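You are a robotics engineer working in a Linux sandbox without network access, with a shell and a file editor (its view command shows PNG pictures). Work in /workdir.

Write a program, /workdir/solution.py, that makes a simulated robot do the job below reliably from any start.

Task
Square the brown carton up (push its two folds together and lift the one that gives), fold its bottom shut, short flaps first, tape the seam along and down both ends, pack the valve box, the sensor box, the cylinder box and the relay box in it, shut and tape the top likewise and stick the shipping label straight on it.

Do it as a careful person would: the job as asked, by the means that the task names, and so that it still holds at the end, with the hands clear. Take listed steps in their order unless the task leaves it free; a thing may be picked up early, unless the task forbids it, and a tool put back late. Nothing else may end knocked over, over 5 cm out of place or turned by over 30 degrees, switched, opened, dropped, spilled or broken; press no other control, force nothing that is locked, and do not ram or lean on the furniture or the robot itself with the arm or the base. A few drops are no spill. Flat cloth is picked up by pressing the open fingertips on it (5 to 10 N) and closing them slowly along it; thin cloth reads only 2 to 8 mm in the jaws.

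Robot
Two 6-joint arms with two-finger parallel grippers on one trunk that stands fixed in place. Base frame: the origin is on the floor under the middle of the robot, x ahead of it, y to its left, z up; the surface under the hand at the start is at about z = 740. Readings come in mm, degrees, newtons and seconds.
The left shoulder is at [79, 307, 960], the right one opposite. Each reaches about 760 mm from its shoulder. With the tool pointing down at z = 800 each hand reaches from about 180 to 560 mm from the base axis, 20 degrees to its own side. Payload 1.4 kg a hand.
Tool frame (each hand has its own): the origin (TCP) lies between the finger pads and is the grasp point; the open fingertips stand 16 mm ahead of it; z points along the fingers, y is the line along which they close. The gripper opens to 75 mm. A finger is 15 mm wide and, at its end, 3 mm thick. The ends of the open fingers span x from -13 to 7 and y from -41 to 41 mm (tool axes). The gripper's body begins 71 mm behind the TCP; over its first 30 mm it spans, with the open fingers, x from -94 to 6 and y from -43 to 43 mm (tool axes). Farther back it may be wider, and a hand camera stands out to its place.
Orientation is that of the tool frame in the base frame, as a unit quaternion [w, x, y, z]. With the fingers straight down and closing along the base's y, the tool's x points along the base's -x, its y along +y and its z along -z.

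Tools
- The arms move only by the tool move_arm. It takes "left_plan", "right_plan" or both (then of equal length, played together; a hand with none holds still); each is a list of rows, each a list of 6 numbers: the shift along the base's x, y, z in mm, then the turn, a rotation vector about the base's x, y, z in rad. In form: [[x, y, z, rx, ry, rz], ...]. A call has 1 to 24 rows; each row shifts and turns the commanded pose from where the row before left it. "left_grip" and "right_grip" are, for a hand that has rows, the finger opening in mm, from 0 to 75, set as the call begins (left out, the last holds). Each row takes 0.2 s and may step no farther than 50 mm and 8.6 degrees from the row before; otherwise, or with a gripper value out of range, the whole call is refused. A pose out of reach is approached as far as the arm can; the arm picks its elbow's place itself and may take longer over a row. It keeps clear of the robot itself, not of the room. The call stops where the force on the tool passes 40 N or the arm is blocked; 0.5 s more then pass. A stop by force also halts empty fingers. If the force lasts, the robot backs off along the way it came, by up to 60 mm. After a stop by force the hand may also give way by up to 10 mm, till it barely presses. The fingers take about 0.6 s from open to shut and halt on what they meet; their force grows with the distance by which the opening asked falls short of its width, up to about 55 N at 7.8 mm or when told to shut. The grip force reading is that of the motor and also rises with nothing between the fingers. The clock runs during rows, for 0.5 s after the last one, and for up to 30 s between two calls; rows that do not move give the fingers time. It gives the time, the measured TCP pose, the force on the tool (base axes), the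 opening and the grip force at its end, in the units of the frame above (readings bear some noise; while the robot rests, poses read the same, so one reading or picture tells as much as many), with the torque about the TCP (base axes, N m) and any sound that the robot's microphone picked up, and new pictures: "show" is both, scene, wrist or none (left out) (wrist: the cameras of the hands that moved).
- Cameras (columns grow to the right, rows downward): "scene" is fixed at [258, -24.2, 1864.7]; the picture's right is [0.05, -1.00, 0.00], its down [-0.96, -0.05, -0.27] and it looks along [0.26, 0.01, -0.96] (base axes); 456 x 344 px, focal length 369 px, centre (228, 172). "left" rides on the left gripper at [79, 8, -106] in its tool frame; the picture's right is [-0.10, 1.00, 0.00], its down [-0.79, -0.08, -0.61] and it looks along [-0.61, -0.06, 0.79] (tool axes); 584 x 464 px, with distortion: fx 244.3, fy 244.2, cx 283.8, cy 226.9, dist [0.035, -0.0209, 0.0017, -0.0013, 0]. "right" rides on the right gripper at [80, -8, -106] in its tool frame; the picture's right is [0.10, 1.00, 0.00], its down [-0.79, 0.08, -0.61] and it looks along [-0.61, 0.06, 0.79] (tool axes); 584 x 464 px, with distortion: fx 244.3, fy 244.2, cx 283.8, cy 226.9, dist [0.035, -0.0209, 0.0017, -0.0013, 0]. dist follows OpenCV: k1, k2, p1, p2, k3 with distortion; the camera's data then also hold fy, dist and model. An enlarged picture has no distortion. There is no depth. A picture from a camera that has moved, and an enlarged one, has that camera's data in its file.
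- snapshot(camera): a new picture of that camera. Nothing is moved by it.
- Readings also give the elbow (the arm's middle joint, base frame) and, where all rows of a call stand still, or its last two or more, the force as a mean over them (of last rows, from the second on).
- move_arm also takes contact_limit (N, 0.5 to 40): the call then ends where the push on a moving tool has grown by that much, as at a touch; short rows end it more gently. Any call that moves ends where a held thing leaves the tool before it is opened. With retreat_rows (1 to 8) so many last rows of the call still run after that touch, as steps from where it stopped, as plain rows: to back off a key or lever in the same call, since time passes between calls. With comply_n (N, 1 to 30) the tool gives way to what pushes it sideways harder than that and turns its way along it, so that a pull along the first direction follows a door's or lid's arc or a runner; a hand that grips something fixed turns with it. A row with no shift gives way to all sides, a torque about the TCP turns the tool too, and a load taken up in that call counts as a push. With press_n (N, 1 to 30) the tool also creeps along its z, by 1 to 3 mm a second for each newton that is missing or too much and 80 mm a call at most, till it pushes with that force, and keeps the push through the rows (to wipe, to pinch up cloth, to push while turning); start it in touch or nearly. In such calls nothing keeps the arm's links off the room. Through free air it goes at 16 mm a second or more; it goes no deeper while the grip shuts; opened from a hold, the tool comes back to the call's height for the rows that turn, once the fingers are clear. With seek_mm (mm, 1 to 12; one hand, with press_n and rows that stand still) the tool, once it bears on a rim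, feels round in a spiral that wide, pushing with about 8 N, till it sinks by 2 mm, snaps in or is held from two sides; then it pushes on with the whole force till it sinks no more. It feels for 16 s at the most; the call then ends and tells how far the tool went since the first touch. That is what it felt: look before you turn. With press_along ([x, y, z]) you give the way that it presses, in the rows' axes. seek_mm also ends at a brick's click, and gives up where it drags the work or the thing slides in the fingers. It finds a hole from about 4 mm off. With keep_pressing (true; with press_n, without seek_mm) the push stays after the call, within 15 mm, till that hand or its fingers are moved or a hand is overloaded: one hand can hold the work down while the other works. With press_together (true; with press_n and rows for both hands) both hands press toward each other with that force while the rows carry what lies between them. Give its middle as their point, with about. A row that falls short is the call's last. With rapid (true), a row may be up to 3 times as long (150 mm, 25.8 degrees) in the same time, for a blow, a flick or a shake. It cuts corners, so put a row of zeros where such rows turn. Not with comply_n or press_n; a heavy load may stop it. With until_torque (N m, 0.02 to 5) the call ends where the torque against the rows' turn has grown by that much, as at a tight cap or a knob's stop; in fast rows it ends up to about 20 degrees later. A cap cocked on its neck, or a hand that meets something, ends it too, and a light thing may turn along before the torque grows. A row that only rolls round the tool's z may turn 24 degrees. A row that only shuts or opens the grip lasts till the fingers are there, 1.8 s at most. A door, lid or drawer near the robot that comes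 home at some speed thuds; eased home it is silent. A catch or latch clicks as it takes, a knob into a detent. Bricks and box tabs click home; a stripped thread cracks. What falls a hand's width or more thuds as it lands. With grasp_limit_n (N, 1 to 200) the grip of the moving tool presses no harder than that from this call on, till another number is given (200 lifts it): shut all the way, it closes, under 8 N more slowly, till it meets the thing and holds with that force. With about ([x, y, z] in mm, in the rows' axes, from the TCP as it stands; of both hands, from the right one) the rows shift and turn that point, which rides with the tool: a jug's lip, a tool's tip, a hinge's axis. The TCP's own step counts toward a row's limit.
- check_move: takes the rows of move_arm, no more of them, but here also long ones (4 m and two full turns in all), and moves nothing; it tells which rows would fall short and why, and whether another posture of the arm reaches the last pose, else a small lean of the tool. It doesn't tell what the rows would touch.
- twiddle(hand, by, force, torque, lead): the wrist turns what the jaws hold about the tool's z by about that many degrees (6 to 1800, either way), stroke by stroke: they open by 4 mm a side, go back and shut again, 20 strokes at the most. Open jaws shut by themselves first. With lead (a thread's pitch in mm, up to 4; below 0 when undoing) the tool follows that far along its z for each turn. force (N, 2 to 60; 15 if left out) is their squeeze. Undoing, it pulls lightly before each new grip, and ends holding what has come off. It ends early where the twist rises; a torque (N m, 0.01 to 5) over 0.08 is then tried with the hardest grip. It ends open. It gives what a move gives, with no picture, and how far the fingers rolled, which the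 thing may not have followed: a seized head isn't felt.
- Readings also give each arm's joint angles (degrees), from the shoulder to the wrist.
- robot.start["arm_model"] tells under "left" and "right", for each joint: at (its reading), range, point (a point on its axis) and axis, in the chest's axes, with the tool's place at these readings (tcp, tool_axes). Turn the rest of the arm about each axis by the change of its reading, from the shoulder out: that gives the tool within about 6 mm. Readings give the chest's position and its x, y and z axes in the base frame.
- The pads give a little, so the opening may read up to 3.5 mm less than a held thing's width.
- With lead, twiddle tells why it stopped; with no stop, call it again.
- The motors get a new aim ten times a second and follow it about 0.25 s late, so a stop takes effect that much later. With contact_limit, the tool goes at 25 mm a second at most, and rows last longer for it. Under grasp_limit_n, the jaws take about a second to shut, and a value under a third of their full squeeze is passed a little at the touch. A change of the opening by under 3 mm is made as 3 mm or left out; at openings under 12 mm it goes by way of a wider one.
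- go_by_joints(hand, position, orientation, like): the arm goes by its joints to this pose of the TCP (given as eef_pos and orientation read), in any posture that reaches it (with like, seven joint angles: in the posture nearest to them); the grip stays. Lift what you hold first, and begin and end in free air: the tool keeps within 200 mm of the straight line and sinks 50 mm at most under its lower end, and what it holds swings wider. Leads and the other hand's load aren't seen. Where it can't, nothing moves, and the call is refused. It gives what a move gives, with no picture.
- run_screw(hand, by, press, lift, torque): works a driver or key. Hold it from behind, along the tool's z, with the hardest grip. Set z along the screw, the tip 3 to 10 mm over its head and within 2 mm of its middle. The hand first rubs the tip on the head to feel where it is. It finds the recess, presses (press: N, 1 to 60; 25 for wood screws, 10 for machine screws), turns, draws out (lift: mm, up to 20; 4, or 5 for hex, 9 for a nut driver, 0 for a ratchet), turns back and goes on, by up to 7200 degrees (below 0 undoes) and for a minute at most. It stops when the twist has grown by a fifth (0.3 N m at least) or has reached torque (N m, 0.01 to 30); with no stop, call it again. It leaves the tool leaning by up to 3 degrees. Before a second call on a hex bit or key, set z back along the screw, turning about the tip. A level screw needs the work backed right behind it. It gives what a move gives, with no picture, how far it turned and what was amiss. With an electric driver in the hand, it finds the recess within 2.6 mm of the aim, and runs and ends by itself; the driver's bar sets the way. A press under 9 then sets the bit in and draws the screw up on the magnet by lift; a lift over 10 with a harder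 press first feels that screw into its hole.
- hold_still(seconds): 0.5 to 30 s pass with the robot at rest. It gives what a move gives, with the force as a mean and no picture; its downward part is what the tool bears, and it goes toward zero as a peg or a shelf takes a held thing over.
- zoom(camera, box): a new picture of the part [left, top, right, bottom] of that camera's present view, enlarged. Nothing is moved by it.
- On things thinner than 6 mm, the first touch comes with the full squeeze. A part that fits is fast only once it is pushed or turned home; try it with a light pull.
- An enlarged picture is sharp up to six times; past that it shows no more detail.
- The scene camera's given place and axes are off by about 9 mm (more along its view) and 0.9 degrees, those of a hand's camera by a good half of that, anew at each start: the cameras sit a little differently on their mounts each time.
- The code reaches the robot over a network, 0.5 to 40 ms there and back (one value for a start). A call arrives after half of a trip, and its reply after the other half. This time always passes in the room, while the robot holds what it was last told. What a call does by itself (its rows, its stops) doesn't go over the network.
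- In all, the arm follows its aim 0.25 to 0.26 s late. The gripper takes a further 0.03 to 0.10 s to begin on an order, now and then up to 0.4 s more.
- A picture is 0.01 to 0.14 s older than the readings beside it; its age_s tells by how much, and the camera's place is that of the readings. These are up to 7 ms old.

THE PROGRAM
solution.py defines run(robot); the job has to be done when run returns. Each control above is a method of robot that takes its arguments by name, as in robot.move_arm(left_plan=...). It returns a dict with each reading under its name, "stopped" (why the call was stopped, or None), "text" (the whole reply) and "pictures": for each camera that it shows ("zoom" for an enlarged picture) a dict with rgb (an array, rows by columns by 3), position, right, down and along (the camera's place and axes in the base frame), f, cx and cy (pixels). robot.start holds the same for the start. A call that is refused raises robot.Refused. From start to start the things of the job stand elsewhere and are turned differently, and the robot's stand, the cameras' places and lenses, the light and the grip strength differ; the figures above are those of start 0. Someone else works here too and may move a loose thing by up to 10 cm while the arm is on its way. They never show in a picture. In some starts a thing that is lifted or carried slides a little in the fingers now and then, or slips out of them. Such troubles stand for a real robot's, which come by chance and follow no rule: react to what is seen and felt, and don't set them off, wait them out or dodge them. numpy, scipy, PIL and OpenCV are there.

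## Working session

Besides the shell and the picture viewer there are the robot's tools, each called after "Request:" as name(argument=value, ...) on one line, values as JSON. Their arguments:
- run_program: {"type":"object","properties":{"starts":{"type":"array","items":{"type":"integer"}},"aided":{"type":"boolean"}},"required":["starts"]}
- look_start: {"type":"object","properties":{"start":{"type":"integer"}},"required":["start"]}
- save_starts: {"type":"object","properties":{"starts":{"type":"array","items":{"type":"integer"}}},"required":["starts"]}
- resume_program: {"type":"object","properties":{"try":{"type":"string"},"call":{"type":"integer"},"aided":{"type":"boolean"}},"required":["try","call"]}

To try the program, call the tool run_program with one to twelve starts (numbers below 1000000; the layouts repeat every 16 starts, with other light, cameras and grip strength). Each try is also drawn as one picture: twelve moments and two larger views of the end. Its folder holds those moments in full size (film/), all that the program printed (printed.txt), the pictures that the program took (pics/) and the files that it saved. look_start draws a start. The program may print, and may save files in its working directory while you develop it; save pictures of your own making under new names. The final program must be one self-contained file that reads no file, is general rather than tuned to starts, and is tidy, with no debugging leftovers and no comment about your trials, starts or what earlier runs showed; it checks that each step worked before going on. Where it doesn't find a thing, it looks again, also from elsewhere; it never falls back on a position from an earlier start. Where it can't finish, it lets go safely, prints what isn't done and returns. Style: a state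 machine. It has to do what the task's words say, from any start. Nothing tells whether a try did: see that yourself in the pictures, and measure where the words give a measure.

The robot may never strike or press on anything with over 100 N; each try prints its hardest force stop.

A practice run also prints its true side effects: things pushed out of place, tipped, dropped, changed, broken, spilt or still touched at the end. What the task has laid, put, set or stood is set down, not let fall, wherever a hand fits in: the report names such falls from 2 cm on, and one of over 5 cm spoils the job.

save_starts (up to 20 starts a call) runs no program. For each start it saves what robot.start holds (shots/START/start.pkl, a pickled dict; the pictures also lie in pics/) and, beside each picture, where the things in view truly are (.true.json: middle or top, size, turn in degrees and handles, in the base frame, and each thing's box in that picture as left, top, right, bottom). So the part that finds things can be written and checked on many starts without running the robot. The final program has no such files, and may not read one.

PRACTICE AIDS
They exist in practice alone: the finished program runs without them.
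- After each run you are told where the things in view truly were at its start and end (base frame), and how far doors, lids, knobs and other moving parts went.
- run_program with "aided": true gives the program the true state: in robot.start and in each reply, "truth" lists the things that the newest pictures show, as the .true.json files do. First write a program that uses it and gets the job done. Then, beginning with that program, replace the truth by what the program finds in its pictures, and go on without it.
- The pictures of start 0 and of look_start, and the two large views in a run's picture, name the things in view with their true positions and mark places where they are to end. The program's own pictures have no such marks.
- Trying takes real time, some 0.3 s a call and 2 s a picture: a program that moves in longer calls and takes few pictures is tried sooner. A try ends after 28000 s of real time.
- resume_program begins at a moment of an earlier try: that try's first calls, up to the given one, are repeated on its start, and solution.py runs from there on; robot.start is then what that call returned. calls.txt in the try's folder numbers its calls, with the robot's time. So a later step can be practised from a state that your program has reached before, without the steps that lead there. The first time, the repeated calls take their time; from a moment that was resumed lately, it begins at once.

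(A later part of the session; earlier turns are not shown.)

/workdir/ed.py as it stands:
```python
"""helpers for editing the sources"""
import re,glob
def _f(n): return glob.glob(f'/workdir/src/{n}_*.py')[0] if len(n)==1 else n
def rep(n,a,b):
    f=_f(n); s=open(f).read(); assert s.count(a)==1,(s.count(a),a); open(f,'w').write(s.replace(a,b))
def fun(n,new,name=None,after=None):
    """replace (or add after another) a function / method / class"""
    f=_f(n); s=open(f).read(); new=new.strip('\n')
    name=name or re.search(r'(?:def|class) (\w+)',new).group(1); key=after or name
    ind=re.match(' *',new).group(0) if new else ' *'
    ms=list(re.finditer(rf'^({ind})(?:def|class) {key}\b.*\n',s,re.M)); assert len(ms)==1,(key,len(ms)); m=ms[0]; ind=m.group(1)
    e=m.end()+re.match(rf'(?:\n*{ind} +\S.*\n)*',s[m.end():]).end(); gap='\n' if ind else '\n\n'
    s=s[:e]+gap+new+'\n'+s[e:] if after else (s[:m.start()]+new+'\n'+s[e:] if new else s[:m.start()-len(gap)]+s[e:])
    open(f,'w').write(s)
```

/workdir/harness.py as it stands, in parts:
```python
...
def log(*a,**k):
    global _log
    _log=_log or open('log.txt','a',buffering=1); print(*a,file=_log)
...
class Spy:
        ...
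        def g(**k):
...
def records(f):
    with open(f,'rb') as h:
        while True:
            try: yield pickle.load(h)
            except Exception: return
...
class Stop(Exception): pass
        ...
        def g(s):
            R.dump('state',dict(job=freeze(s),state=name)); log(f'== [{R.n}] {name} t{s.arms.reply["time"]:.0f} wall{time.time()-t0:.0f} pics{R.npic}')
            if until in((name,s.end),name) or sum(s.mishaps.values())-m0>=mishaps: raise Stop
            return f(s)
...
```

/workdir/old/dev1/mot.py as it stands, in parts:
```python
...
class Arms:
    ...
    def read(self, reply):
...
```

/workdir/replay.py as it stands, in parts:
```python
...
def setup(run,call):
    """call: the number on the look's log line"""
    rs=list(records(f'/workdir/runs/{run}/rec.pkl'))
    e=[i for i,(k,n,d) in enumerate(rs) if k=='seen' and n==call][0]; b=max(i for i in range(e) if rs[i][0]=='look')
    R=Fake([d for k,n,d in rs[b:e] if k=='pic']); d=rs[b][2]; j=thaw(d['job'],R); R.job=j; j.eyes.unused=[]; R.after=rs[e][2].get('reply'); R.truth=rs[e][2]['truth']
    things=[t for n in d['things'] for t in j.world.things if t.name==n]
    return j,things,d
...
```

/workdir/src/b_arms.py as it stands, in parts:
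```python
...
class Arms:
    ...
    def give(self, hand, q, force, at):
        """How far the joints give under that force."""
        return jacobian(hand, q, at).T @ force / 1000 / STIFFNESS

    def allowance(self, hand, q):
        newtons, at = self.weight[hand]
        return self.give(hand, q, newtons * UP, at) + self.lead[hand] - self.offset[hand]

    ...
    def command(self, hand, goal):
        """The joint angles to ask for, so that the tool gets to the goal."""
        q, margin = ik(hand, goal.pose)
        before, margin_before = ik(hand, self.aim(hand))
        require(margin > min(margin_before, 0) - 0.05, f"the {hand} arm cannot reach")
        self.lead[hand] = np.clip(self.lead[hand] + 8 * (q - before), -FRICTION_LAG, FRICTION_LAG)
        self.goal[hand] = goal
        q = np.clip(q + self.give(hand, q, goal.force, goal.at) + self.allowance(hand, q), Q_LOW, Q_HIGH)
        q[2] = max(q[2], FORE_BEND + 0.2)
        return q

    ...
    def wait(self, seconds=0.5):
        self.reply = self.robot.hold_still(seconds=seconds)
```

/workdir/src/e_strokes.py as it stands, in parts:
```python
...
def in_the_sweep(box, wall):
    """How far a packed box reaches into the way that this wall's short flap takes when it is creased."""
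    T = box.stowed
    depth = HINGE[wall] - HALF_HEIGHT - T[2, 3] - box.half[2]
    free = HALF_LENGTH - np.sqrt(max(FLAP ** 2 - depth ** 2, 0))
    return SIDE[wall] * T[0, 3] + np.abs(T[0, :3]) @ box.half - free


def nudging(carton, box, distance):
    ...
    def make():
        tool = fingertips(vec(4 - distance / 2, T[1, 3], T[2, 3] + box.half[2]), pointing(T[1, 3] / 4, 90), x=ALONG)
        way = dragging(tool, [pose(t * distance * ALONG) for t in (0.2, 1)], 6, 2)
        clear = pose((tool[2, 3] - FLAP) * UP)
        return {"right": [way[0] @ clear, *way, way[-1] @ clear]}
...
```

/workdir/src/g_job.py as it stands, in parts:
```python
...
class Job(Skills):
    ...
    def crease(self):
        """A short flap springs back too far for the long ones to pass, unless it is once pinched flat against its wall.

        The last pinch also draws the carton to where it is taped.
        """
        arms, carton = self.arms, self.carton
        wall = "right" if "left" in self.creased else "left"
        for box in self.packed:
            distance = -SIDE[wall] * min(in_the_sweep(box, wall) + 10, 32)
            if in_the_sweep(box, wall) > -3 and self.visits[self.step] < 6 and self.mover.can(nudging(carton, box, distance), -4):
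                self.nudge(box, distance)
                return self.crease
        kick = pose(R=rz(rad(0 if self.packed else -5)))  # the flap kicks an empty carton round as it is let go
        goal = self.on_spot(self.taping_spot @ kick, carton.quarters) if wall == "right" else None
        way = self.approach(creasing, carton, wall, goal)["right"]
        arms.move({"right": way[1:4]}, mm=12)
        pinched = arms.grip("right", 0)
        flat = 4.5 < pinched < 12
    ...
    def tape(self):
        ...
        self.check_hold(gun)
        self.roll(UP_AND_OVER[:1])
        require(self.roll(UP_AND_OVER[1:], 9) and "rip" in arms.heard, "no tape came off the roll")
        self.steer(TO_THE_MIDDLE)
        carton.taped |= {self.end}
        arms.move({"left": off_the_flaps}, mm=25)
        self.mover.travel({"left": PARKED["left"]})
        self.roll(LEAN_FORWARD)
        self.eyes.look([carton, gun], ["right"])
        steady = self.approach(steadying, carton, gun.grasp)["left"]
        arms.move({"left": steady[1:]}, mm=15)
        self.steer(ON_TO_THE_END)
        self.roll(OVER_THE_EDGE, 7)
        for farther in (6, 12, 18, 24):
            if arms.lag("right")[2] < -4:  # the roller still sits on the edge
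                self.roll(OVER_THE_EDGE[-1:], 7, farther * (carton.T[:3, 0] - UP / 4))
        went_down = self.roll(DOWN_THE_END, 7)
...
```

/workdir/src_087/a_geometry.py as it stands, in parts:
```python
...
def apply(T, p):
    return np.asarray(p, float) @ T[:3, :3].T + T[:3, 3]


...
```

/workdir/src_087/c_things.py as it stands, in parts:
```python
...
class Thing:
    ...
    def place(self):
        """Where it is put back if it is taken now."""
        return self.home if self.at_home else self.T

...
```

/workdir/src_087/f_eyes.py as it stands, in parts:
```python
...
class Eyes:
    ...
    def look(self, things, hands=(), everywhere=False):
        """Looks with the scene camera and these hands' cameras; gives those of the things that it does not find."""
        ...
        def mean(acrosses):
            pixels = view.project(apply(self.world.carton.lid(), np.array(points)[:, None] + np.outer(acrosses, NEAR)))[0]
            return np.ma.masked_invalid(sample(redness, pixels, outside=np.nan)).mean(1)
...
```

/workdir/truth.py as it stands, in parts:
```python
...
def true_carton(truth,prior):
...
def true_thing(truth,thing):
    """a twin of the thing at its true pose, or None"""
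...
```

```bash
cd /workdir && sed -n '/^class Thing/,/^class Box/p;/^class Gun/,/^class [A-FH-Z]/p' src/c_things.py; grep -h "look r.*carton.*tape gun\|look lr.*carton.*tape gun" runs/08[67]*/log.txt runs/090*/log.txt | sed 's/cpu.*; tape gun ([^)]*)//; s/  */ /g' | awk '{printf "%s | ", $0} END {print ""}' | sed 's/\[[0-9]*\] look //g; s/ y-*[0-9]* err//g; s/\[ /[/g' | cut -c1-5500
```

```text
class Thing:
    """What is known of a thing: its pose, the angles of its moving parts and, in a hand, its pose in the tool frame."""
    name, balance, height = "", ZERO, 0.0
    range_x, grain, turns = (180, 820), 8.0, range(-180, 180, 8)  # where and how finely it is searched for
    stands_out_to, hollow = np.inf, 0.0
    swivel, flop = 8.0, 1.0  # by how many degrees it may turn between the fingers, and bend across them

    def __init__(self):
        self.T, self.angles = None, np.zeros(0)
        self.hand, self.grasp = None, None
        self.dropped, self.perch = False, 0.0  # the height of what it has fallen on
        self.home, self.borrowed = None, False

    @property
    def p(self):
        return self.T[:3, 3]

    @property
    def yaw(self):
        return heading(self.T[:3, 0])

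    @property
    def at_home(self):
        return self.home is not None and span(self.T, self.home, 40, 25) < 1

    @property
    def place(self):
        """Where it is put back if it is taken now."""
        return self.home if self.at_home else self.T

    def at(self, T):
        twin = copy.copy(self)
        twin.T, twin.angles = T, self.angles.copy()
        return twin

    def become(self, twin):
        vars(self).update(vars(twin))

    def bent(self, changes):
        twin = self.at(self.T)
        twin.angles += changes
        return twin

    def play(self):
        """How far its angles may be from what is believed."""
        return self.angles

    def shapes(self):
        """How it may look by now, each led by a cost."""
        return [(0, self)]

    def slipped(self):
        """How else it may sit in the fingers by now, each led by a cost."""
        for shift, notches in itertools.product((ZERO, 14 * UP, 14 * AHEAD, -14 * AHEAD), range(-2, 3)):
            twin = self.at(self.T)
            twin.grasp = turned(shifted(self.grasp, shift), notches * rad(self.swivel) * LEFTWARD, TIP)
            yield 0.01 * abs(notches), twin

    def at_rest(self):
        """Its pose, set level on the table; of one not yet found, across the middle of the table."""
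        xy, yaw = ((450, -100), np.pi / 2) if self.T is None else (self.p[:2], self.yaw)
        return pose(vec(*xy, TABLE + self.perch + self.height), rz(yaw))

    def parts(self):
        raise NotImplementedError

    def blocks(self):
        return [(f"{self.name} {part.name}", self.T @ part.pose, part.half) for part in self.parts()]

    def balls(self):
        """Its shape in its own frame, as balls (x, y, z, radius)."""
        found = []
        for part in self.parts():
            radius = max(part.half.min(), 12)
            rows = [np.linspace(-1, 1, len(fractions(h / radius - 0.2))) * max(h - radius, 0) for h in part.half]
            found += [[*p, 1.15 * radius] for p in apply(part.pose, list(itertools.product(*rows)))]
        return np.array(found)


class Carton(Thing):
    """x runs to the left wall, y to the back wall, z to the top; the angles are the walls' and then the flaps'."""
    name, grain, turns, hollow = "carton", 12.0, range(-90, 90, 5), 55.0

    def __init__(self):
        super().__init__()
        self.angles, self.pushed, self.taped = rad([2.0] + [0.0] * len(FLAPS)), False, frozenset()

    @property
    def squareness(self):
        return deg(self.angles[0])

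    @property
    def quarters(self):
        """How it is rolled: 0 upright, 1 on its front wall, 2 bottom up, 3 on its back wall."""
        return round(np.arctan2(self.T[2, 1], self.T[2, 2]) / (np.pi / 2)) % 4

    @property
    def upper(self):
        return BOTTOM if self.quarters == 2 else TOP

    def wall_at(self, pair, hand):
        """The wall of this pair that is on that hand's side; the far one counts as the left hand's."""
        return pair[(hand == "right") != (pair == LONG and self.upper == BOTTOM)]

    def flap(self, wall, end):
        return deg(self.angles[1 + FLAPS.index((wall, end))])

    def set_flaps(self, walls, end, degrees):
        self.angles[[1 + FLAPS.index((wall, end)) for wall in walls]] = rad(degrees)

    def parts(self):
        c, s = np.cos(self.angles[0]), np.sin(self.angles[0])
        walls = {"left": (HALF_LENGTH * AHEAD, vec(s, c, 0), HALF_WIDTH), "right": (-HALF_LENGTH * AHEAD, vec(-s, -c, 0), HALF_WIDTH),
                 "front": (HALF_WIDTH * vec(c, -s, 0), -LEFTWARD, HALF_LENGTH), "back": (HALF_WIDTH * vec(-c, s, 0), LEFTWARD, HALF_LENGTH)}
        parts = []
        for wall, (middle, out, half) in walls.items():
            plate = pose(middle + out * BOARD / 2, np.column_stack([cross(UP, out), UP, out]))
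            parts.append(Part(f"{wall} wall", "brown", plate, vec(half, HINGE[wall], BOARD / 2)))
            for end in (TOP, BOTTOM):
                R = rx(-end * rad(self.flap(wall, end)))
                swung = pose(end * (HINGE[wall] * LEFTWARD + FLAP / 2 * R[:, 1]), R)
                parts.append(Part(f"{wall} flap {end}", "brown", plate @ swung, vec(half - 3, FLAP / 2, BOARD / 2)))
        return parts

    def bent(self, changes):
        twin = self.opened(self.squareness + deg(changes[0]))
        twin.angles[1:] += changes[1:]
        return twin

    def play(self):
        if self.squareness < 4:
            return rad([0.2] + [0.5] * len(FLAPS))
        loose = [end == self.upper and end not in self.taped for _, end in FLAPS]
        return rad([2 if self.taped else 10] + [3 if self.flap(*flap) < 20 else 7 if free else 0.2 for flap, free in zip(FLAPS, loose)])

    def shapes(self):
        if self.quarters == 1 and self.flap("left", BOTTOM) < 30:
            return [(0, self.opened(degrees)) for degrees in (2, 14, 30, 45, 60, 75, 90) if self.pushed or degrees == 2]
        sprung = self.at(self.T)
        sprung.set_flaps(LONG, self.upper, min(self.flap("front", self.upper), SPRUNG[LONG]))
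        sprung.taped -= {self.upper}
        tipped = [(0.08, self.at(self.resting(self.p, self.yaw, self.quarters + roll))) for roll in (-1, 1) if self.flap("left", TOP) < 30]
        return [(0, self), (0.02, sprung), *tipped]

    def at_rest(self):
        T = super().at_rest()
        return self.resting(T[:3, 3], heading(T[:3, 0]), 1 if self.T is None else self.quarters)

    def resting(self, xy, yaw, quarters, lift=0.0):
        """Its pose there, so rolled, with its lowest edge that far over the table."""
        roll = quarters * np.pi / 2
        depth = max(HALF_HEIGHT * np.cos(roll), -(HINGE["front"] + FLAP) * np.cos(roll))
        depth += (HALF_WIDTH * np.sin(self.angles[0]) + BOARD) * abs(np.sin(roll))
        return pose(vec(xy[0], xy[1], TABLE + depth + lift), rz(yaw) @ rx(roll))

    def flight(self, spot, roll=1):
        """Its poses from here to the spot, rolling on by that many quarters."""
        swing = wrap(heading(spot[:3, 0]) - self.yaw)
        steps = [(t, 14 * roll) for t in np.linspace(0, 1, 7)] + [(1, -4)]
        return [self.resting(self.p + t * (spot[:3, 3] - self.p), self.yaw + t * swing, self.quarters + t * roll, lift) for t, lift in steps]

    def opened(self, degrees):
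        """The carton on the same front wall, with its short walls raised so far."""
        def front(angle):
            return HALF_WIDTH * vec(np.cos(angle), -np.sin(angle), 0)
        twin = self.at(self.T @ pose(front(self.angles[0]) - front(rad(degrees))))
        twin.angles[0] = rad(degrees)
        return twin

    def lid(self):
        """The work frame in the middle of its upper end."""
        return pose(self.p + HALF_HEIGHT * UP, rz(self.yaw))

    def fold(self):
        """The work frame on the table under its left fold, while it lies on its front wall."""
        p = self.p + (HALF_LENGTH + HALF_WIDTH * np.cos(self.angles[0])) * self.T[:3, 0]
        return pose(vec(p[0], p[1], TABLE), rz(self.yaw))


class Box(Thing):
class Gun(Thing):
    """x runs from the handle to the roller; it lies with z up."""
    name, squeeze, weight, width, balance = "tape gun", 200, 4.2, 24.0, vec(15, 0, 0)
    height = 29.0

    def parts(self):
        return [Part("roll", "orange", pose(vec(37, 9.5, 0)), vec(53, 53, 24), True),
                Part("hub", "red", pose(vec(37, 9.5, 24)), vec(37, 37, 0.5), True),
                Part("handle", "red", pose(vec(-89, -17, 0)), vec(63, 10.5, 14.5)),
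                Part("roller", "dark", pose(ROLLER), vec(ROLLER_RADIUS, ROLLER_RADIUS, 26), True),
                Part("blade", "", pose(vec(112, -28, 0)), vec(20, 9, 27))]

    def holds(self):
        return [vec(-64, -17, -6), vec(-85, -17, -6)]


class Feeder(Thing):
 lr [4.3 -4.3 0.7] [-0.5 -0.1 -0. ] 164/182; |  r [4.7 -2.8 2.7] [0. 0.4 -0.7] 202/217; |  lr [3.6 -4.9 0.6] [-0.4 0.8 -0.1] 168/179; |  r [4.4 -2.5 2. ] [-0.2 0.3 -0.7] 197/213; |  lr [2.8 3.7 -0.9] [-0.3 0.3 -0. ] 142/191; |  r [-1.6 0.3 1.5] [0.3 0.9 -1.2] 78/88; |  lr [1.9 5.3 -1. ] [-3.1 4. -0.4] 118/171; |  r [-1.8 0.6 1.1] [0.6 1.9 -2.6] 69/83; |  lr [-2. -2.9 0.5] [0.7 0.6 0. ] 126/157; |  r [-0. -3.7 0.2] [0.5 0.6 -0.4] 175/195; |  lr [-1.9 -5.3 -0.5] [-0.3 1. -0.1] 109/150; |  r [-0.4 -3.3 -1.2] [0.6 0.7 -0.5] 166/188; |  lr [-3.5 1.8 -0.3] [-0. 0. -0.] 129/184; |  r [-3.2 0.1 0.1] [-0.4 0.4 -1.2] 100/132; |  lr [0.4 -6.8 1.2] [0.2 -0.2 0. ] 151/194; |  r [1.2 -5.6 0.5] [0.6 0.4 0.1] 168/182; |  lr [-6.1 -8. -1.2] [-0.6 1.1 -0.1] 141/189; |  r [-0.3 -4.7 -1.3] [0.3 0.8 -1. ] 154/175; |  lr [-2.6 -5. -0.4] [0.3 0.6 -0. ] 161/175; |  r [-2.5 -5.2 2.5] [0.4 0.6 -0.4] 199/211; |  lr [7.3 -2.7 0.5] [-0.5 0.7 -0.1] 125/182; |  r [6.5 -6. -0.7] [0.6 1.1 -1.1] 77/111; |  lr [6.3 -1.9 -0.7] [0.1 0.5 -0. ] 139/179; |  r [6.3 -3.9 -2. ] [1.4 1.4 -1. ] 71/114; |  lr [2.1 -2.7 0.8] [-1.7 1.8 -0.2] 130/188; |  r [-0.3 -6.2 1.9] [-1.2 1.8 -4.5] 77/87; |  lr [1. -2.3 -1.1] [-1.7 0.1 -0.1] 133/176; |  r [1.3 -3. 1.1] [-0.1 1.4 -2.6] 68/79; |  lr [-2.1 2.2 -1.1] [-0.4 -0.3 -0. ] 128/180; |  r [11. 10.1 -0. ] [1.2 -2.4 5.2] 53/73; |  lr [0.8 3.1 -2.6] [-0.4 0.1 -0. ] 120/177; |  r [9.1 8.7 -0.8] [1.6 -1.3 4.4] 56/77; |  lr [1.4 3.1 -1.1] [-0.5 -0.1 -0. ] 144/194; |  r [1.3 -1.5 -4.1] [0.5 0.6 -0.2] 95/125; |  lr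 [-7.9 2.5 0.7] [0.5 0. 0. ] 118/167; |  r [-6.5 2.7 1.8] [0.2 0.9 -1.3] 137/168; |  lr [-7.7 3.2 -0.5] [0.3 0.9 -0. ] 98/162; |  r [-4.7 4.2 1.9] [-0.4 0.7 -1.7] 120/154; |  lr [-4.5 -4.8 0. ] [0.2 0.2 -0. ] 151/197; |  r [-3.6 -6.5 1. ] [0.6 1.1 -1. ] 107/134; |  lr [-3.1 -4.6 0.2] [-0.7 -0.2 -0. ] 161/200; |  r [-3.1 -5.2 -0.6] [1. 1.1 -0.7] 115/138; |  lr [-1.9 -4.1 -0.5] [0.2 0. 0. ] 148/181; |  r [-0.7 -4. 1.9] [0. 0.4 -0.6] 185/197; |  lr [-2. -3.8 -0.8] [0.5 0. 0. ] 134/170; |  r [-1.3 -4.1 2.4] [-0.4 0.2 -0.9] 186/196; |  lr [-1.1 -6.1 0.1] [-0.1 0.1 -0. ] 128/171; |  r [0.4 -5.5 0.6] [0. 0.1 -0.1] 170/187; |  lr [-0.5 -4.4 -1.6] [-0.3 0.9 -0.1] 135/174; |  r [0.3 -5.1 -1. ] [0.9 0.9 -0.5] 173/190; |  lr [-4.9 -4.7 -0.2] [-0.2 0.6 -0.1] 149/159; |  r [-4.4 -6. 2.3] [0.2 0.4 -0.3] 181/200; |  lr [-4.1 -6. -0.4] [-0.4 -0. -0. ] 153/162; |  r [-4.9 -5.9 1.9] [0.9 0.6 0.5] 205/218; |  lr [4.2 -1.1 -0.5] [-0.7 -0.1 -0. ] 128/189; |  r [-1.5 -6.4 1.3] [-0.5 1.2 -2.7] 73/81; |  lr [5.4 4.6 -1. ] [-0.5 0.6 -0.1] 164/199; |  r [6.5 4.8 -0.2] [0.6 0.7 -0.3] 152/170; |  lr [3. 4.4 0.9] [-0.7 0.6 -0.1] 155/189; |  r [4.9 6.7 -1.1] [0.8 0.9 -0.6] 148/167; |  lr [5. 1.2 1.6] [0.5 -0.6 0.1] 113/166; |  r [9.6 5.2 2.6] [3.3 -3.2 10.3] 59/88; |  lr [3.5 1.3 -0.5] [-0.4 0.3 -0.1] 109/163; |  r [3.8 0.3 2.5] [0.1 0.8 -1.3] 96/139; |  lr [6.7 1.7 -2. ] [-0.9 0.6 -0.1] 110/171; |  r [6. 0.5 -0.6] [0.1 1. -1.7] 92/135; |  lr [-0. 5.4 -0.2] [-0.5 0.1 -0. ] 126/173; |  r [-4.6 2.4 2.1] [-0.1 1.4 -2.6] 64/78; |  lr [-2.2 7.4 1.4] [-1.5 1.3 -0.2] 122/158; |  r [-8.9 2.6 0.5] [0.5 2.2 -3.6] 62/68; |  lr [-2.7 -2.5 0.3] [-0.5 0.9 -0.1] 143/179; |  r [-0.7 -2.8 -0.3] [0.6 1.3 -1.3] 101/131; |  lr [-2.6 -2.3 -1.3] [-0.3 0.5 -0. ] 137/172; |  r [-1.3 -1. 0.1] [0.7 0.9 -0.7] 105/136; |  lr [-3.3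 -2.5 -1.1] [-0.3 0.2 -0. ] 131/174; |  r [-1.2 -1.7 -1.4] [0.2 0.7 -1. ] 98/130; |  lr [-2.4 -2.3 -0.7] [-0.7 0.3 -0.1] 132/175; |  r [-0.8 -1.9 -1.7] [0.5 0.9 -1. ] 97/132; |  lr [-7.5 0.4 -0.6] [0.3 1. -0. ] 173/221; |  r [-5.1 -0.8 1.4] [0.4 0.2 0.1] 150/171; |  lr [-7.9 1.1 0.3] [0.4 0.5 -0. ] 177/217; |  r [-6.1 0.4 1. ] [0.7 0.4 0.1] 150/172; |  lr [-0.9 0.4 -0.3] [0.1 0.9 -0. ] 135/169; |  r [0.2 -2.6 1.1] [0.9 1. -0.5] 75/89; |  lr [1.1 1.5 0.8] [0. 0.5 -0. ] 144/198; |  r [1.7 0. 0.7] [2.9 -0.7 5.1] 64/75; |  lr [-0.4 -6.6 -0.6] [0. 0.3 -0. ] 174/218; |  r [1.7 -5.9 0.7] [0.6 0.5 -0. ] 144/166; |  lr [0.4 -6.6 -0.2] [-0.4 -0. -0. ] 168/209; |  r [2.5 -5.9 -1. ] [0.5 0.6 -0.4] 142/159; |  lr [0.6 1.6 0.1] [0.3 0.2 0. ] 121/157; |  r [0.4 -2.3 0. ] [0.8 0.7 -0.1] 184/202; |  lr [-0.5 1.3 0.5] [0.9 0.5 0. ] 119/160; |  r [0.3 -1.8 -0.1] [0.8 0.9 -0.1] 177/200; |  lr [-0.6 2.4 -0.2] [0.7 0.6 0. ] 113/156; |  r [0.1 -1.4 0. ] [0.6 1.1 -0.8] 177/200; |  lr [-1.6 -4.8 -2. ] [-1.3 0.5 -0.1] 130/187; |  r [-4. -6.1 0.6] [-0.2 1.5 -2.9] 76/83; |  lr [3.9 -5.8 -0.7] [-0.2 0. -0. ] 148/186; |  r [3.1 -6.5 1. ] [0.5 0.4 -0.1] 156/177; |  lr [3. -4.7 -1.2] [0.8 1. -0. ] 143/183; |  r [5.1 -5.8 0.2] [1.2 0.7 0.1] 176/195; |  lr [1.6 -4.4 -0.6] [-0.1 -0.1 -0. ] 139/181; |  r [-1.4 -8.3 -0.9] [0.1 0.8 -1.2] 66/78; |  lr [1.7 -3.3 0.6] [-0.2 -0.4 0. ] 136/177; |  r [-0.5 -6.1 -2.3] [1.1 1.1 -0.7] 71/84; | 
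```

```bash
cd /workdir && cat pv.py; sed -n '/^def wrong/,/^def [a-v]/p' truth.py
```

```text
"""pv.py cols scale run:call[,call..] ...: montage of chosen recorded pictures"""
import sys; from recview import *
ims=[]
for a in sys.argv[3:]:
    r,cs=a.split(':'); cs=[int(c) for c in cs.split(',')]
    for k,n,d in records(r):
        if k=='pic' and n in cs:
            im=cv2.imdecode(np.frombuffer(d['pic']['rgb'],np.uint8),1)[...,::-1].copy(); cv2.putText(im,f'{r} {n}',(5,25),0,.8,(0,255,255),2); ims.append(im)
sheet(ims,int(sys.argv[1]),float(sys.argv[2]))
def wrong(t,u):
    """how far t is off u"""
    if u is None or t.T is None: return '?'
    return f'{t.p-u.p} {deg(turn_between(u.T,t.T))}'
```

```bash
cd /workdir && ./py pv.py 3 0.8 090_start16:182,183,184,194,195,199; ls -t v | head -2
```

```text
a.png
route12.pkl
```

View /workdir/v/a.png

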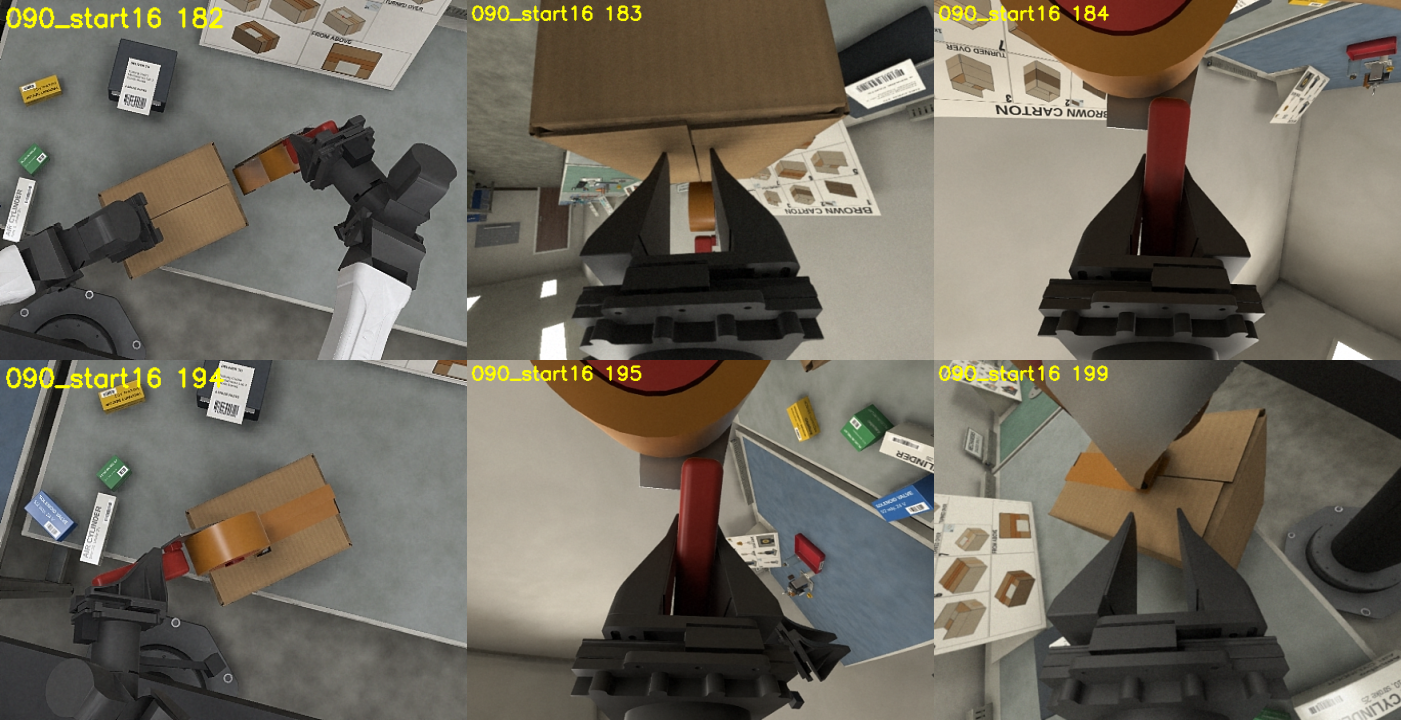

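```bash
cd /workdir && cat > t2.py <<'EOF'
from harness import *
def mask(d):
    im=cv2.imdecode(np.frombuffer(d['pic']['rgb'],np.uint8),1).astype(float)+4
    m=((im[...,0]/im[...,1]>1.9)&(im[...,0]>30)).astype(np.uint8); m[:,:150]=0; m[:,420:]=0
    hub=m[:100].sum(); ys=np.nonzero(m[100:330,270:315].sum(1)>25)[0]
    return int(hub/100),(ys.min()+100 if len(ys) else -1)
for f in sorted(glob.glob('runs/08[0-7]*/rec.pkl')+glob.glob('runs/090*/rec.pkl')):
    out=[]; on=False
    for k,n,d in records(f):
        if k=='state' and d['state']=='tape': out.append('|')
        if k=='look': on=d['state']=='tape' and d['things']==['carton','tape gun']
        if k=='pic' and on and d['key']=='right': out.append('%d,%d'%mask(d))
    if out: print(f[5:16].replace('start',''),*out,end=' ;; ')
EOF
./py t2.py
```

```text
082_1/ | | ;; 083_1/ | 87,144 67,136 ;; 084_0/ | 108,147 107,147 | 89,140 85,139 ;; 084_10 | 85,136 82,135 | 108,145 107,144 | 82,136 80,135 ;; 084_11 | 74,138 72,138 | 72,139 72,138 ;; 084_5/ | 145,160 145,160 ;; 084_7/ | 126,154 125,153 ;; 084_8/ | 118,146 118,146 | 113,144 115,143 ;; 085_13 | 127,153 126,153 | | | | ;; 085_14 | 88,142 87,141 ;; 085_15 | 38,120 38,119 | | | | | | | ;; 085_4/ | 84,135 84,135 | | | | | | ;; 085_6/ | 115,147 111,147 | | | | | 143,156 142,155 ;; 085_7/ | 115,150 116,150 | | | 132,156 133,156 | 111,148 108,148 | | ;; 086_12 | 86,145 84,145 | 91,150 91,150 ;; 086_13 | 129,155 129,155 | 83,134 81,134 ;; 086_14 | 87,141 87,140 | 95,146 94,146 ;; 086_15 | 40,121 40,120 ;; 086_6/ | 132,151 131,151 | 128,152 126,152 ;; 086_7/ | 94,143 95,142 ;; 087_0/ | 95,143 92,142 | 96,144 92,143 ;; 087_10 | 80,135 78,134 | 71,131 68,131 ;; 087_15 | 34,118 32,117 | 31,118 29,117 | | | | 39,121 38,121 ;; 087_2/ | 89,142 88,142 | | 63,130 60,129 ;; 087_3/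 | 111,146 110,146 | 96,141 95,140 ;; 087_4/ | 88,137 87,136 | | 77,131 77,131 | | ;; 087_5/ | 144,161 142,160 | 82,139 82,139 | | | | | | | ;; 087_7/ | 124,153 124,153 | | 96,142 96,141 | ;; 087_8/ | 140,153 139,152 | | ;; 087_9/ | 70,138 69,138 | 85,144 83,143 ;; 090_16 | 56,127 50,127 | | 54,125 47,125 | 80,137 73,137 ;; 090_17 | 135,154 133,154 | 131,154 130,154 ;; 090_18 | 75,133 77,133 | 68,131 69,130 | | 52,124 53,124 | | 48,122 49,122 ;; 090_19 | 117,151 117,151 | 103,147 103,147 ;; 090_20 | 95,147 95,146 | 104,150 102,150 | | | | | | | | ;; 090_21 | 112,159 110,151 | 89,174 90,140 ;; 090_23 | 76,140 76,140 | 66,135 69,135 | 61,133 61,132 ;; 090_24 | 41,127 40,126 ;; 090_27 | 133,155 132,155 | 122,153 126,153 ;; 090_31 | 164,170 162,170 | 163,170 160,169 ;; 
```

```bash
cd /workdir && cat > t2.py <<'EOF'
from replay import *
import re
from multiprocessing import Pool
def err(j):
    T=j.arms.robot.truth; g=j.gun; j.eyes.place([]); c=true_carton(T,j.carton)
    return apply(inv(j.carton.lid())@g.T,ROLLER)-apply(inv(c.lid())@true_thing(T,g).T,ROLLER)
def one(a):
    out=[]
    for v in range(3):
        j,things,d=setup(*a)
        if v==2: j.arms.wait(); g=j.gun; keep=g.hand; g.hand=None; g.T=None
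        j.eyes.look(things if v==0 else things[:1],d['hands'] if v<2 else [])
        if v==2: g.hand=keep
        out.append(err(j))
    return out
jobs=[(f.split('/')[1],int(n)) for f in sorted(glob.glob('runs/08[67]*/log.txt')+glob.glob('runs/090*/log.txt')) for n in re.findall(r'\[(\d+)\] look r cpu\S+ carton.*tape gun.*err \[',open(f).read())]
with Pool(2) as p: E=np.array(p.map(one,jobs))
for v in range(3): print(v,'mean',E[:,v].mean(0),'sd',E[:,v].std(0),'max',np.abs(E[:,v]).max(0))
print(len(E))
EOF
time ./py t2.py; W=230 ./ctx 090_start23 12 1;  ./lg 090_start23 | grep -A3 "^ *\[[0-9]*\] crease t.*" | tail -22 | cut -c1-200
```

```text
0 mean [ 0.5  1.2 -1.2] sd [1.5 8.6 1.8] max [ 4.7 31.8  5.8]
1 mean [ 1.   1.9 -1.5] sd [1.5 3.  1.9] max [ 4.7 14.4  6.3]
2 mean [ 2.5  2.  -3.1] sd [2.1 3.6 1.8] max [ 7.7 16.5  6.6]
53
 [572] nudge t888 R lag[-2 6 0] F[0 1 -5] g0.0 | (469,-275,792) y105 roll0 sq88 lb90 rb90 fb90 bb90 lt98 rt98
 [573] nudge t890 R lag[-2 4 3] F[0 1 0] g0.0 | (469,-275,792) y105 roll0 sq88 lb90 rb97 fb90 bb90 lt98 rt58
 [574] grip t892 R lag[-2 5 3] F[0 1 0] g75.0 
 [577] look r cpu0.4 carton (468,-273,792) y106 roll0 sq87 lb90 rb97 fb90 bb90 lt91 rt53 err [-0.6 2.2 0.3] [0.1 0.1 0.6] 216/220;
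 packed cylinder box True [1 -4 -80] true [-2 -4 -82] y-2 tilt0
== [577] crease t893 wall980 pics143
 [578] approach t896 R lag[0 1 1] F[0 0 1] g65.9 | (469,-275,792) y105 roll0 sq88 lb90 rb90 fb90 bb90 lt98 rt58
 [581] look r cpu0.4 carton (468,-274,793) y106 roll0 sq87 lb90 rb97 fb90 bb90 lt90 rt53 err [-0.8 1.5 0.5] [0.3 0.1 0.6] 326/327;
 [582] crease t900 R lag[0 -3 -8] F[1 -1 -3] g66.1 | (469,-275,792) y105 roll0 sq88 lb90 rb90 fb90 bb90 lt90 rt126
 [583] grip t901 R lag[-1 -1 -7] F[1 -1 -3] g25.8 | (469,-279,792) y106 roll0 sq88 lb90 rb90 fb90 bb90 lt90 rt142
 [584] grip t902 R lag[-1 -1 -7] F[1 -1 -3] g59.6 | (469,-279,792) y106 roll0 sq88 lb90 rb90 fb90 bb90 lt90 rt128
 [585] crease t904 R lag[-2 -2 3] F[0 -1 1] g59.6 | (469,-279,792) y106 roll0 sq88 lb90 rb90 fb90 bb90 lt98 rt75
!! crease: the right flap was not pinched flat
 [586] back_off t904 L lag[-1 -1 -1] F[0 0 0] g0.0 R lag[-2 0 -2] F[0 0 -1] g59.6 
 [617] grip t937 R lag[3 -4 -5] F[1 -1 -2] g27.2 | (465,-240,792) y110 roll0 sq88 lb90 rb97 fb90 bb90 lt98 rt142
 [618] grip t938 R lag[2 -3 -5] F[0 -1 -2] g60.2 | (465,-240,792) y110 roll0 sq88 lb90 rb97 fb90 bb90 lt98 rt129
 [619] crease t940 R lag[2 -1 2] F[0 0 1] g60.2 | (465,-240,792) y110 roll0 sq88 lb90 rb97 fb90 bb90 lt98 rt80
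!! crease: the right flap was not pinched flat
 [620] back_off t940 L lag[1 0 0] F[0 0 0] g49.6 R lag[0 0 0] F[0 0 0] g60.2 
 [622] back_off t942 R lag[1 -1 3] F[0 0 1] g60.2 
--
 [649] crease t969 R lag[3 -5 -6] F[1 -1 -3] g66.1 | (463,-236,792) y110 roll0 sq88 lb90 rb97 fb90 bb90 lt98 rt126
 [650] grip t970 R lag[2 -3 -6] F[1 -1 -3] g27.0 | (463,-238,792) y110 roll0 sq88 lb90 rb97 fb90 bb90 lt98 rt142
 [651] grip t972 R lag[3 -5 -6] F[1 -1 -3] g60.1 | (463,-238,792) y110 roll0 sq88 lb90 rb97 fb90 bb90 lt98 rt128
 [652] crease t974 R lag[2 -3 2] F[0 -1 1] g59.9 | (463,-238,792) y110 roll0 sq88 lb90 rb97 fb90 bb90 lt98 rt83
!! crease: the right flap was not pinched flat
 [653] back_off t974 L lag[0 0 0] F[0 0 0] g49.6 R lag[2 -1 -2] F[0 0 -1] g59.9 
 [655] back_off t977 R lag[1 1 0] F[0 0 1] g59.9 
--
 [682] crease t1003 R lag[1 -5 -7] F[1 -1 -3] g66.1 | (463,-237,792) y109 roll0 sq88 lb90 rb97 fb90 bb90 lt98 rt126
 [683] grip t1004 R lag[2 -5 -4] F[1 -1 -2] g28.0 | (463,-238,792) y109 roll0 sq88 lb90 rb97 fb90 bb90 lt98 rt142
 [684] grip t1005 R lag[2 -5 -4] F[1 -1 -2] g60.1 | (463,-238,792) y110 roll0 sq88 lb90 rb97 fb90 bb90 lt98 rt129
 [685] crease t1007 R lag[1 -3 1] F[0 0 0] g59.9 | (463,-238,792) y110 roll0 sq88 lb90 rb97 fb90 bb90 lt98 rt83
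!! crease: the right flap was not pinched flat
 [686] back_off t1007 L lag[3 0 0] F[0 0 0] g49.6 R lag[0 -1 1] F[0 0 0] g59.9 
 [688] back_off t1010 R lag[0 -1 -1] F[0 0 -1] g59.9 
real	1m1.808s
user	1m59.657s
sys	0m1.828s
```

```bash
cd /workdir && grep -n "^BOXES" -A3 src/c_things.py; ./lg 090_start23 | grep "^==\|packed\|^!!" | sed -n '/pack/,$p' | cut -c1-110 | head -50; ./lg 090_start23 | grep "^==" | cut -c1-40 | head -32 | tr '\n' ' '
```

```text
10:BOXES = {"valve box": ("blue", 85, 45, 36), "sensor box": ("yellow", 80, 36, 28),
11-         "cylinder box": ("white", 125, 34, 32), "relay box": ("green", 50, 40, 34)}
12-ROLLER, ROLLER_RADIUS = vec(141, -50, 0), 12.5
13-LABEL = vec(52, 32, 0.2)
== [354] pack t574 wall659 pics87
== [366] pack t594 wall677 pics89
 packed valve box True [-2 17 -78] true [-5 18 -79] y1 tilt0
== [388] pack t632 wall718 pics95
== [399] pack t648 wall734 pics97
 packed sensor box True [0 -43 -82] true [-4 -42 -85] y-2 tilt3
== [421] pack t686 wall771 pics103
== [432] pack t705 wall787 pics105
 packed cylinder box True [-17 -4 -80] true [-20 -3 -82] y-1 tilt0
== [453] pack t736 wall820 pics111
== [465] pack t754 wall839 pics113
 packed relay box True [4 -41 -51] true [-1 -43 -54] y-1 tilt3
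== [488] pack t797 wall883 pics119
== [488] fold_short_flaps t797 wall883 pics119
== [523] crease t834 wall923 pics125
== [533] crease t848 wall936 pics127
 packed cylinder box True [1 -4 -80] true [-3 -4 -82] y-1 tilt0
== [544] crease t860 wall948 pics131
 packed cylinder box True [1 -4 -80] true [-3 -3 -82] y-2 tilt0
== [555] crease t871 wall959 pics135
 packed cylinder box True [0 -2 -80] true [-3 -3 -82] y-1 tilt0
== [566] crease t882 wall969 pics139
 packed cylinder box True [1 -4 -80] true [-2 -4 -82] y-2 tilt0
== [577] crease t893 wall980 pics143
!! crease: the right flap was not pinched flat
== [610] crease t925 wall1011 pics156
!! crease: the right flap was not pinched flat
== [643] crease t960 wall1047 pics169
!! crease: the right flap was not pinched flat
== [676] crease t994 wall1082 pics182
!! crease: the right flap was not pinched flat
== [709] crease t1027 wall1117 pics195
== [709] end t1027 wall1117 pics195
== [0] survey t0 wall0 pics0 == [3] slide t2 wall16 pics2 == [23] slide t43 wall53 pics7 == [23] square t43 wall53 pics7 == [38] square t83 wall90 pics11 == [38] stand t83 wall90 pics11 == [51] stand t105 wall113 pics14 == [51] fold_short_flaps t105 wall113 pi == [86] crease t139 wall150 pics20 == [96] crease t155 wall164 pics22 == [106] fold_long_flaps t167 wall175 pi == [139] fetch_gun t204 wall215 pics28 == [151] fetch_gun t221 wall229 pics30 == [159] tape t231 wall236 pics32 == [199] check_tape t301 wall330 pics41 == [213] fetch_gun t327 wall370 pics45 == [220] tape t348 wall383 pics47 == [258] check_tape t417 wall475 pics56 == [272] fetch_gun t442 wall500 pics60 == [279] tape t452 wall508 pics62 == [317] check_tape t522 wall602 pics71 == [331] turn_over t547 wall627 pics75 == [343] turn_over t561 wall643 pics81 == [354] turn_over t574 wall659 pics87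 == [354] pack t574 wall659 pics87 == [366] pack t594 wall677 pics89 == [388] pack t632 wall718 pics95 == [399] pack t648 wall734 pics97 == [421] pack t686 wall771 pics103 == [432] pack t705 wall787 pics105 == [453] pack t736 wall820 pics111 == [465] pack t754 wall839 pics113 
```

```bash
cd /workdir && ./lg 090_start24 | grep "^==\|packed\|^!!" | sed -n '/pack/,$p' | cut -c1-110 | head -34;  for f in runs/08[67]*/ runs/090*/; do echo -n "${f:5:11} "; grep "packed cyl\|^== .*crease\|^== .*fold_long" $f/log.txt | sed -n '/packed/,$p' | sed 's/.*crease.*/c/; s/.*fold_long.*/F/; s/.*box [TF][a-z]* \[ *\(-*[0-9]*\)\..*true \[ *\(-*[0-9]*\)\..*/\1(\2)/' | tr '\n' ' '; echo; done | grep c
```

```text
== [305] pack t426 wall425 pics78
== [317] pack t445 wall440 pics80
 packed valve box True [1 13 -78] true [-3 13 -76] y0 tilt2
== [339] pack t482 wall472 pics86
== [351] pack t502 wall487 pics88
 packed sensor box True [-4 -46 -82] true [-6 -47 -84] y-1 tilt5
== [371] pack t535 wall516 pics94
 packed cylinder box True [-17 -4 -80] true [-20 -7 -82] y-1 tilt0
== [390] pack t559 wall538 pics100
== [402] pack t580 wall553 pics102
 packed relay box True [6 -42 -51] true [-4 -45 -54] y-1 tilt3
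== [422] pack t608 wall580 pics108
== [422] fold_short_flaps t608 wall580 pics108
== [455] crease t642 wall613 pics114
== [465] crease t657 wall627 pics116
 packed cylinder box True [-3 -6 -80] true [-11 -9 -82] y-1 tilt0
== [477] crease t670 wall640 pics120
 packed cylinder box True [-3 -6 -80] true [-10 -10 -82] y-1 tilt0
== [488] crease t682 wall653 pics124
 packed cylinder box True [-3 -6 -80] true [-9 -8 -82] y-2 tilt0
== [499] crease t693 wall664 pics128
 packed cylinder box True [-1 -6 -80] true [-8 -8 -82] y-1 tilt0
== [510] crease t704 wall675 pics132
!! crease: the right flap was not pinched flat
== [543] crease t736 wall709 pics145
!! crease: the right flap was not pinched flat
== [576] crease t770 wall746 pics158
!! crease: the right flap was not pinched flat
== [609] crease t804 wall780 pics171
== [609] end t804 wall780 pics171
086_start12 -13(-10) c c 1(3) c 1(4) c 3(4) c 1(4) c F 
086_start13 -10(-20) c c 1(-8) c -6(-7) c 3(3) c 2(5) c F 
086_start14 -14(-12) c c 2(7) c 3(7) c 4(8) c F 
086_start6/ -13(-9) c c 0(6) c 2(6) c 1(6) c 1(7) c F 
087_start0/ -16(-13) c c 4(6) c F 
087_start10 -13(-11) c c 3(3) c 4(1) c 4(2) c 6(2) c F 
087_start3/ -14(-12) c c 6(7) c F 
087_start5/ -14(-12) c c 2(6) c 3(6) c 3(6) c 4(6) c F 
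087_start9/ -6(-18) c c -30(-11) c -4(11) c 10(17) c F 
090_start16 -11(-14) c c 2(-2) c 3(-2) c 2(-2) c 3(-1) c F 
090_start17 -14(-23) c c 1(-11) c 2(-11) c 3(-10) c 2(-8) c F 
090_start18 -14(-19) c c -4(-7) c 0(-3) c -10(-3) c 1(8) c F 
090_start19 -15(-20) c c 0(-3) c 3(-2) c -14(-1) c 1(14) c F 
090_start20 -13(-14) c c 1(1) c 2(1) c 3(1) c -7(2) c F 
090_start21 -14(-11) c c 1(5) c 2(6) c 1(5) c 2(6) c F 
090_start23 -17(-20) c c 1(-3) c 1(-3) c -0(-3) c 1(-2) c c c c c 
090_start24 -17(-20) c c -3(-11) c -3(-10) c -3(-9) c -1(-8) c c c c 
090_start27 -14(-10) c c 3(11) c 6(11) c F 
090_start31 -13(-10) c c 3(4) c -1(5) c 3(5) c 4(5) c F 
```

```bash
cd /workdir && cat > e1.py <<'EOF'
from ed import *
rep('g','self.eyes.look([carton, gun], ["right"])','self.eyes.look([carton], ["right"])')
rep('g','''            distance = -SIDE[wall] * min(in_the_sweep(box, wall) + 10, 32)
''','''            distance = -32 * SIDE[wall]
''')
rep('e',"for t in (0.2, 1)], 6, 2)","for t in (0.2, 1)], 6, 3.2)")
rep('b','''        q = np.clip(q + self.give(hand, q, goal.force, goal.at) + self.allowance(hand, q), Q_LOW, Q_HIGH)
''','''        give = self.give(hand, q, goal.force, goal.at)
        q = np.clip(q + give + self.allowance(hand, q), Q_LOW, Q_HIGH)
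''') if 0 else 0
EOF
./py e1.py; ./lg 090_start23 159 331 | grep "^ tape [lrs]\|look r cpu.*tape gun\|^==" | cut -c1-200;  grep -c "^== .* check_tape" runs/08[67]*/log.txt runs/090*/log.txt | sed 's/runs.//; s/.log.txt//; s/start//' | tr '\n' ' '
```

```text
== [159] tape t231 wall236 pics32
 [184] look r cpu0.5 carton (472,-135,867) y133 roll-180 sq87 lb90 rb97 fb91 bb89 rt3 err [-0.1 -0.3 0.5] [0 -0.1 0.9] 259/276; tape gun (395,-58,1051) y-49 err [0.4 -2.3 0] [0.8 0.7 -0.1] 184/202;
== [199] check_tape t301 wall330 pics41
 tape scene 19,17,16,13,12,9,7,5,4,1,0
== [213] fetch_gun t327 wall370 pics45
 [217] look r cpu0.4 tape gun (450,-554,769) y30 err [1 -0.8 0.2] [0 0 0.9] 236/276;
== [220] tape t348 wall383 pics47
 [243] look r cpu0.4 carton (478,-135,867) y136 roll-180 sq87 lb90 rb97 fb90 bb90 rt3 err [-0.2 -0.1 0.6] [-0.1 0 1] 260/282; tape gun (398,-63,1052) y-45 err [0.3 -1.8 -0.1] [0.8 0.9 -0.1] 177/200;
== [258] check_tape t417 wall475 pics56
 tape scene 19,17,15,13,12,9,6,5,3,1,1
== [272] fetch_gun t442 wall500 pics60
 [276] look r cpu0.4 tape gun (450,-555,769) y29 err [0.9 0.3 0.2] [0 -0.1 0.1] 240/281;
== [279] tape t452 wall508 pics62
 [302] look r cpu0.5 carton (479,-134,867) y137 roll-180 sq87 lb90 rb97 fb90 bb90 rt3 err [0.1 0.2 0.6] [0.1 0 1.2] 260/278; tape gun (400,-62,1051) y-45 err [0.1 -1.4 0] [0.6 1.1 -0.8] 177/200;
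== [317] check_tape t522 wall602 pics71
 tape scene 19,18,16,14,12,9,7,5,4,1,-0
== [331] turn_over t547 wall627 pics75
086_12:2 086_13:2 086_14:2 086_15:1 086_4:0 086_6:2 086_7:1 087_0:2 087_10:2 087_15:1 087_2:0 087_3:2 087_4:0 087_5:1 087_7:0 087_8:0 087_9:2 090_16:2 090_17:2 090_18:2 090_19:3 090_20:2 090_21:2 090_23:3 090_24:1 090_27:2 090_31:3 
```

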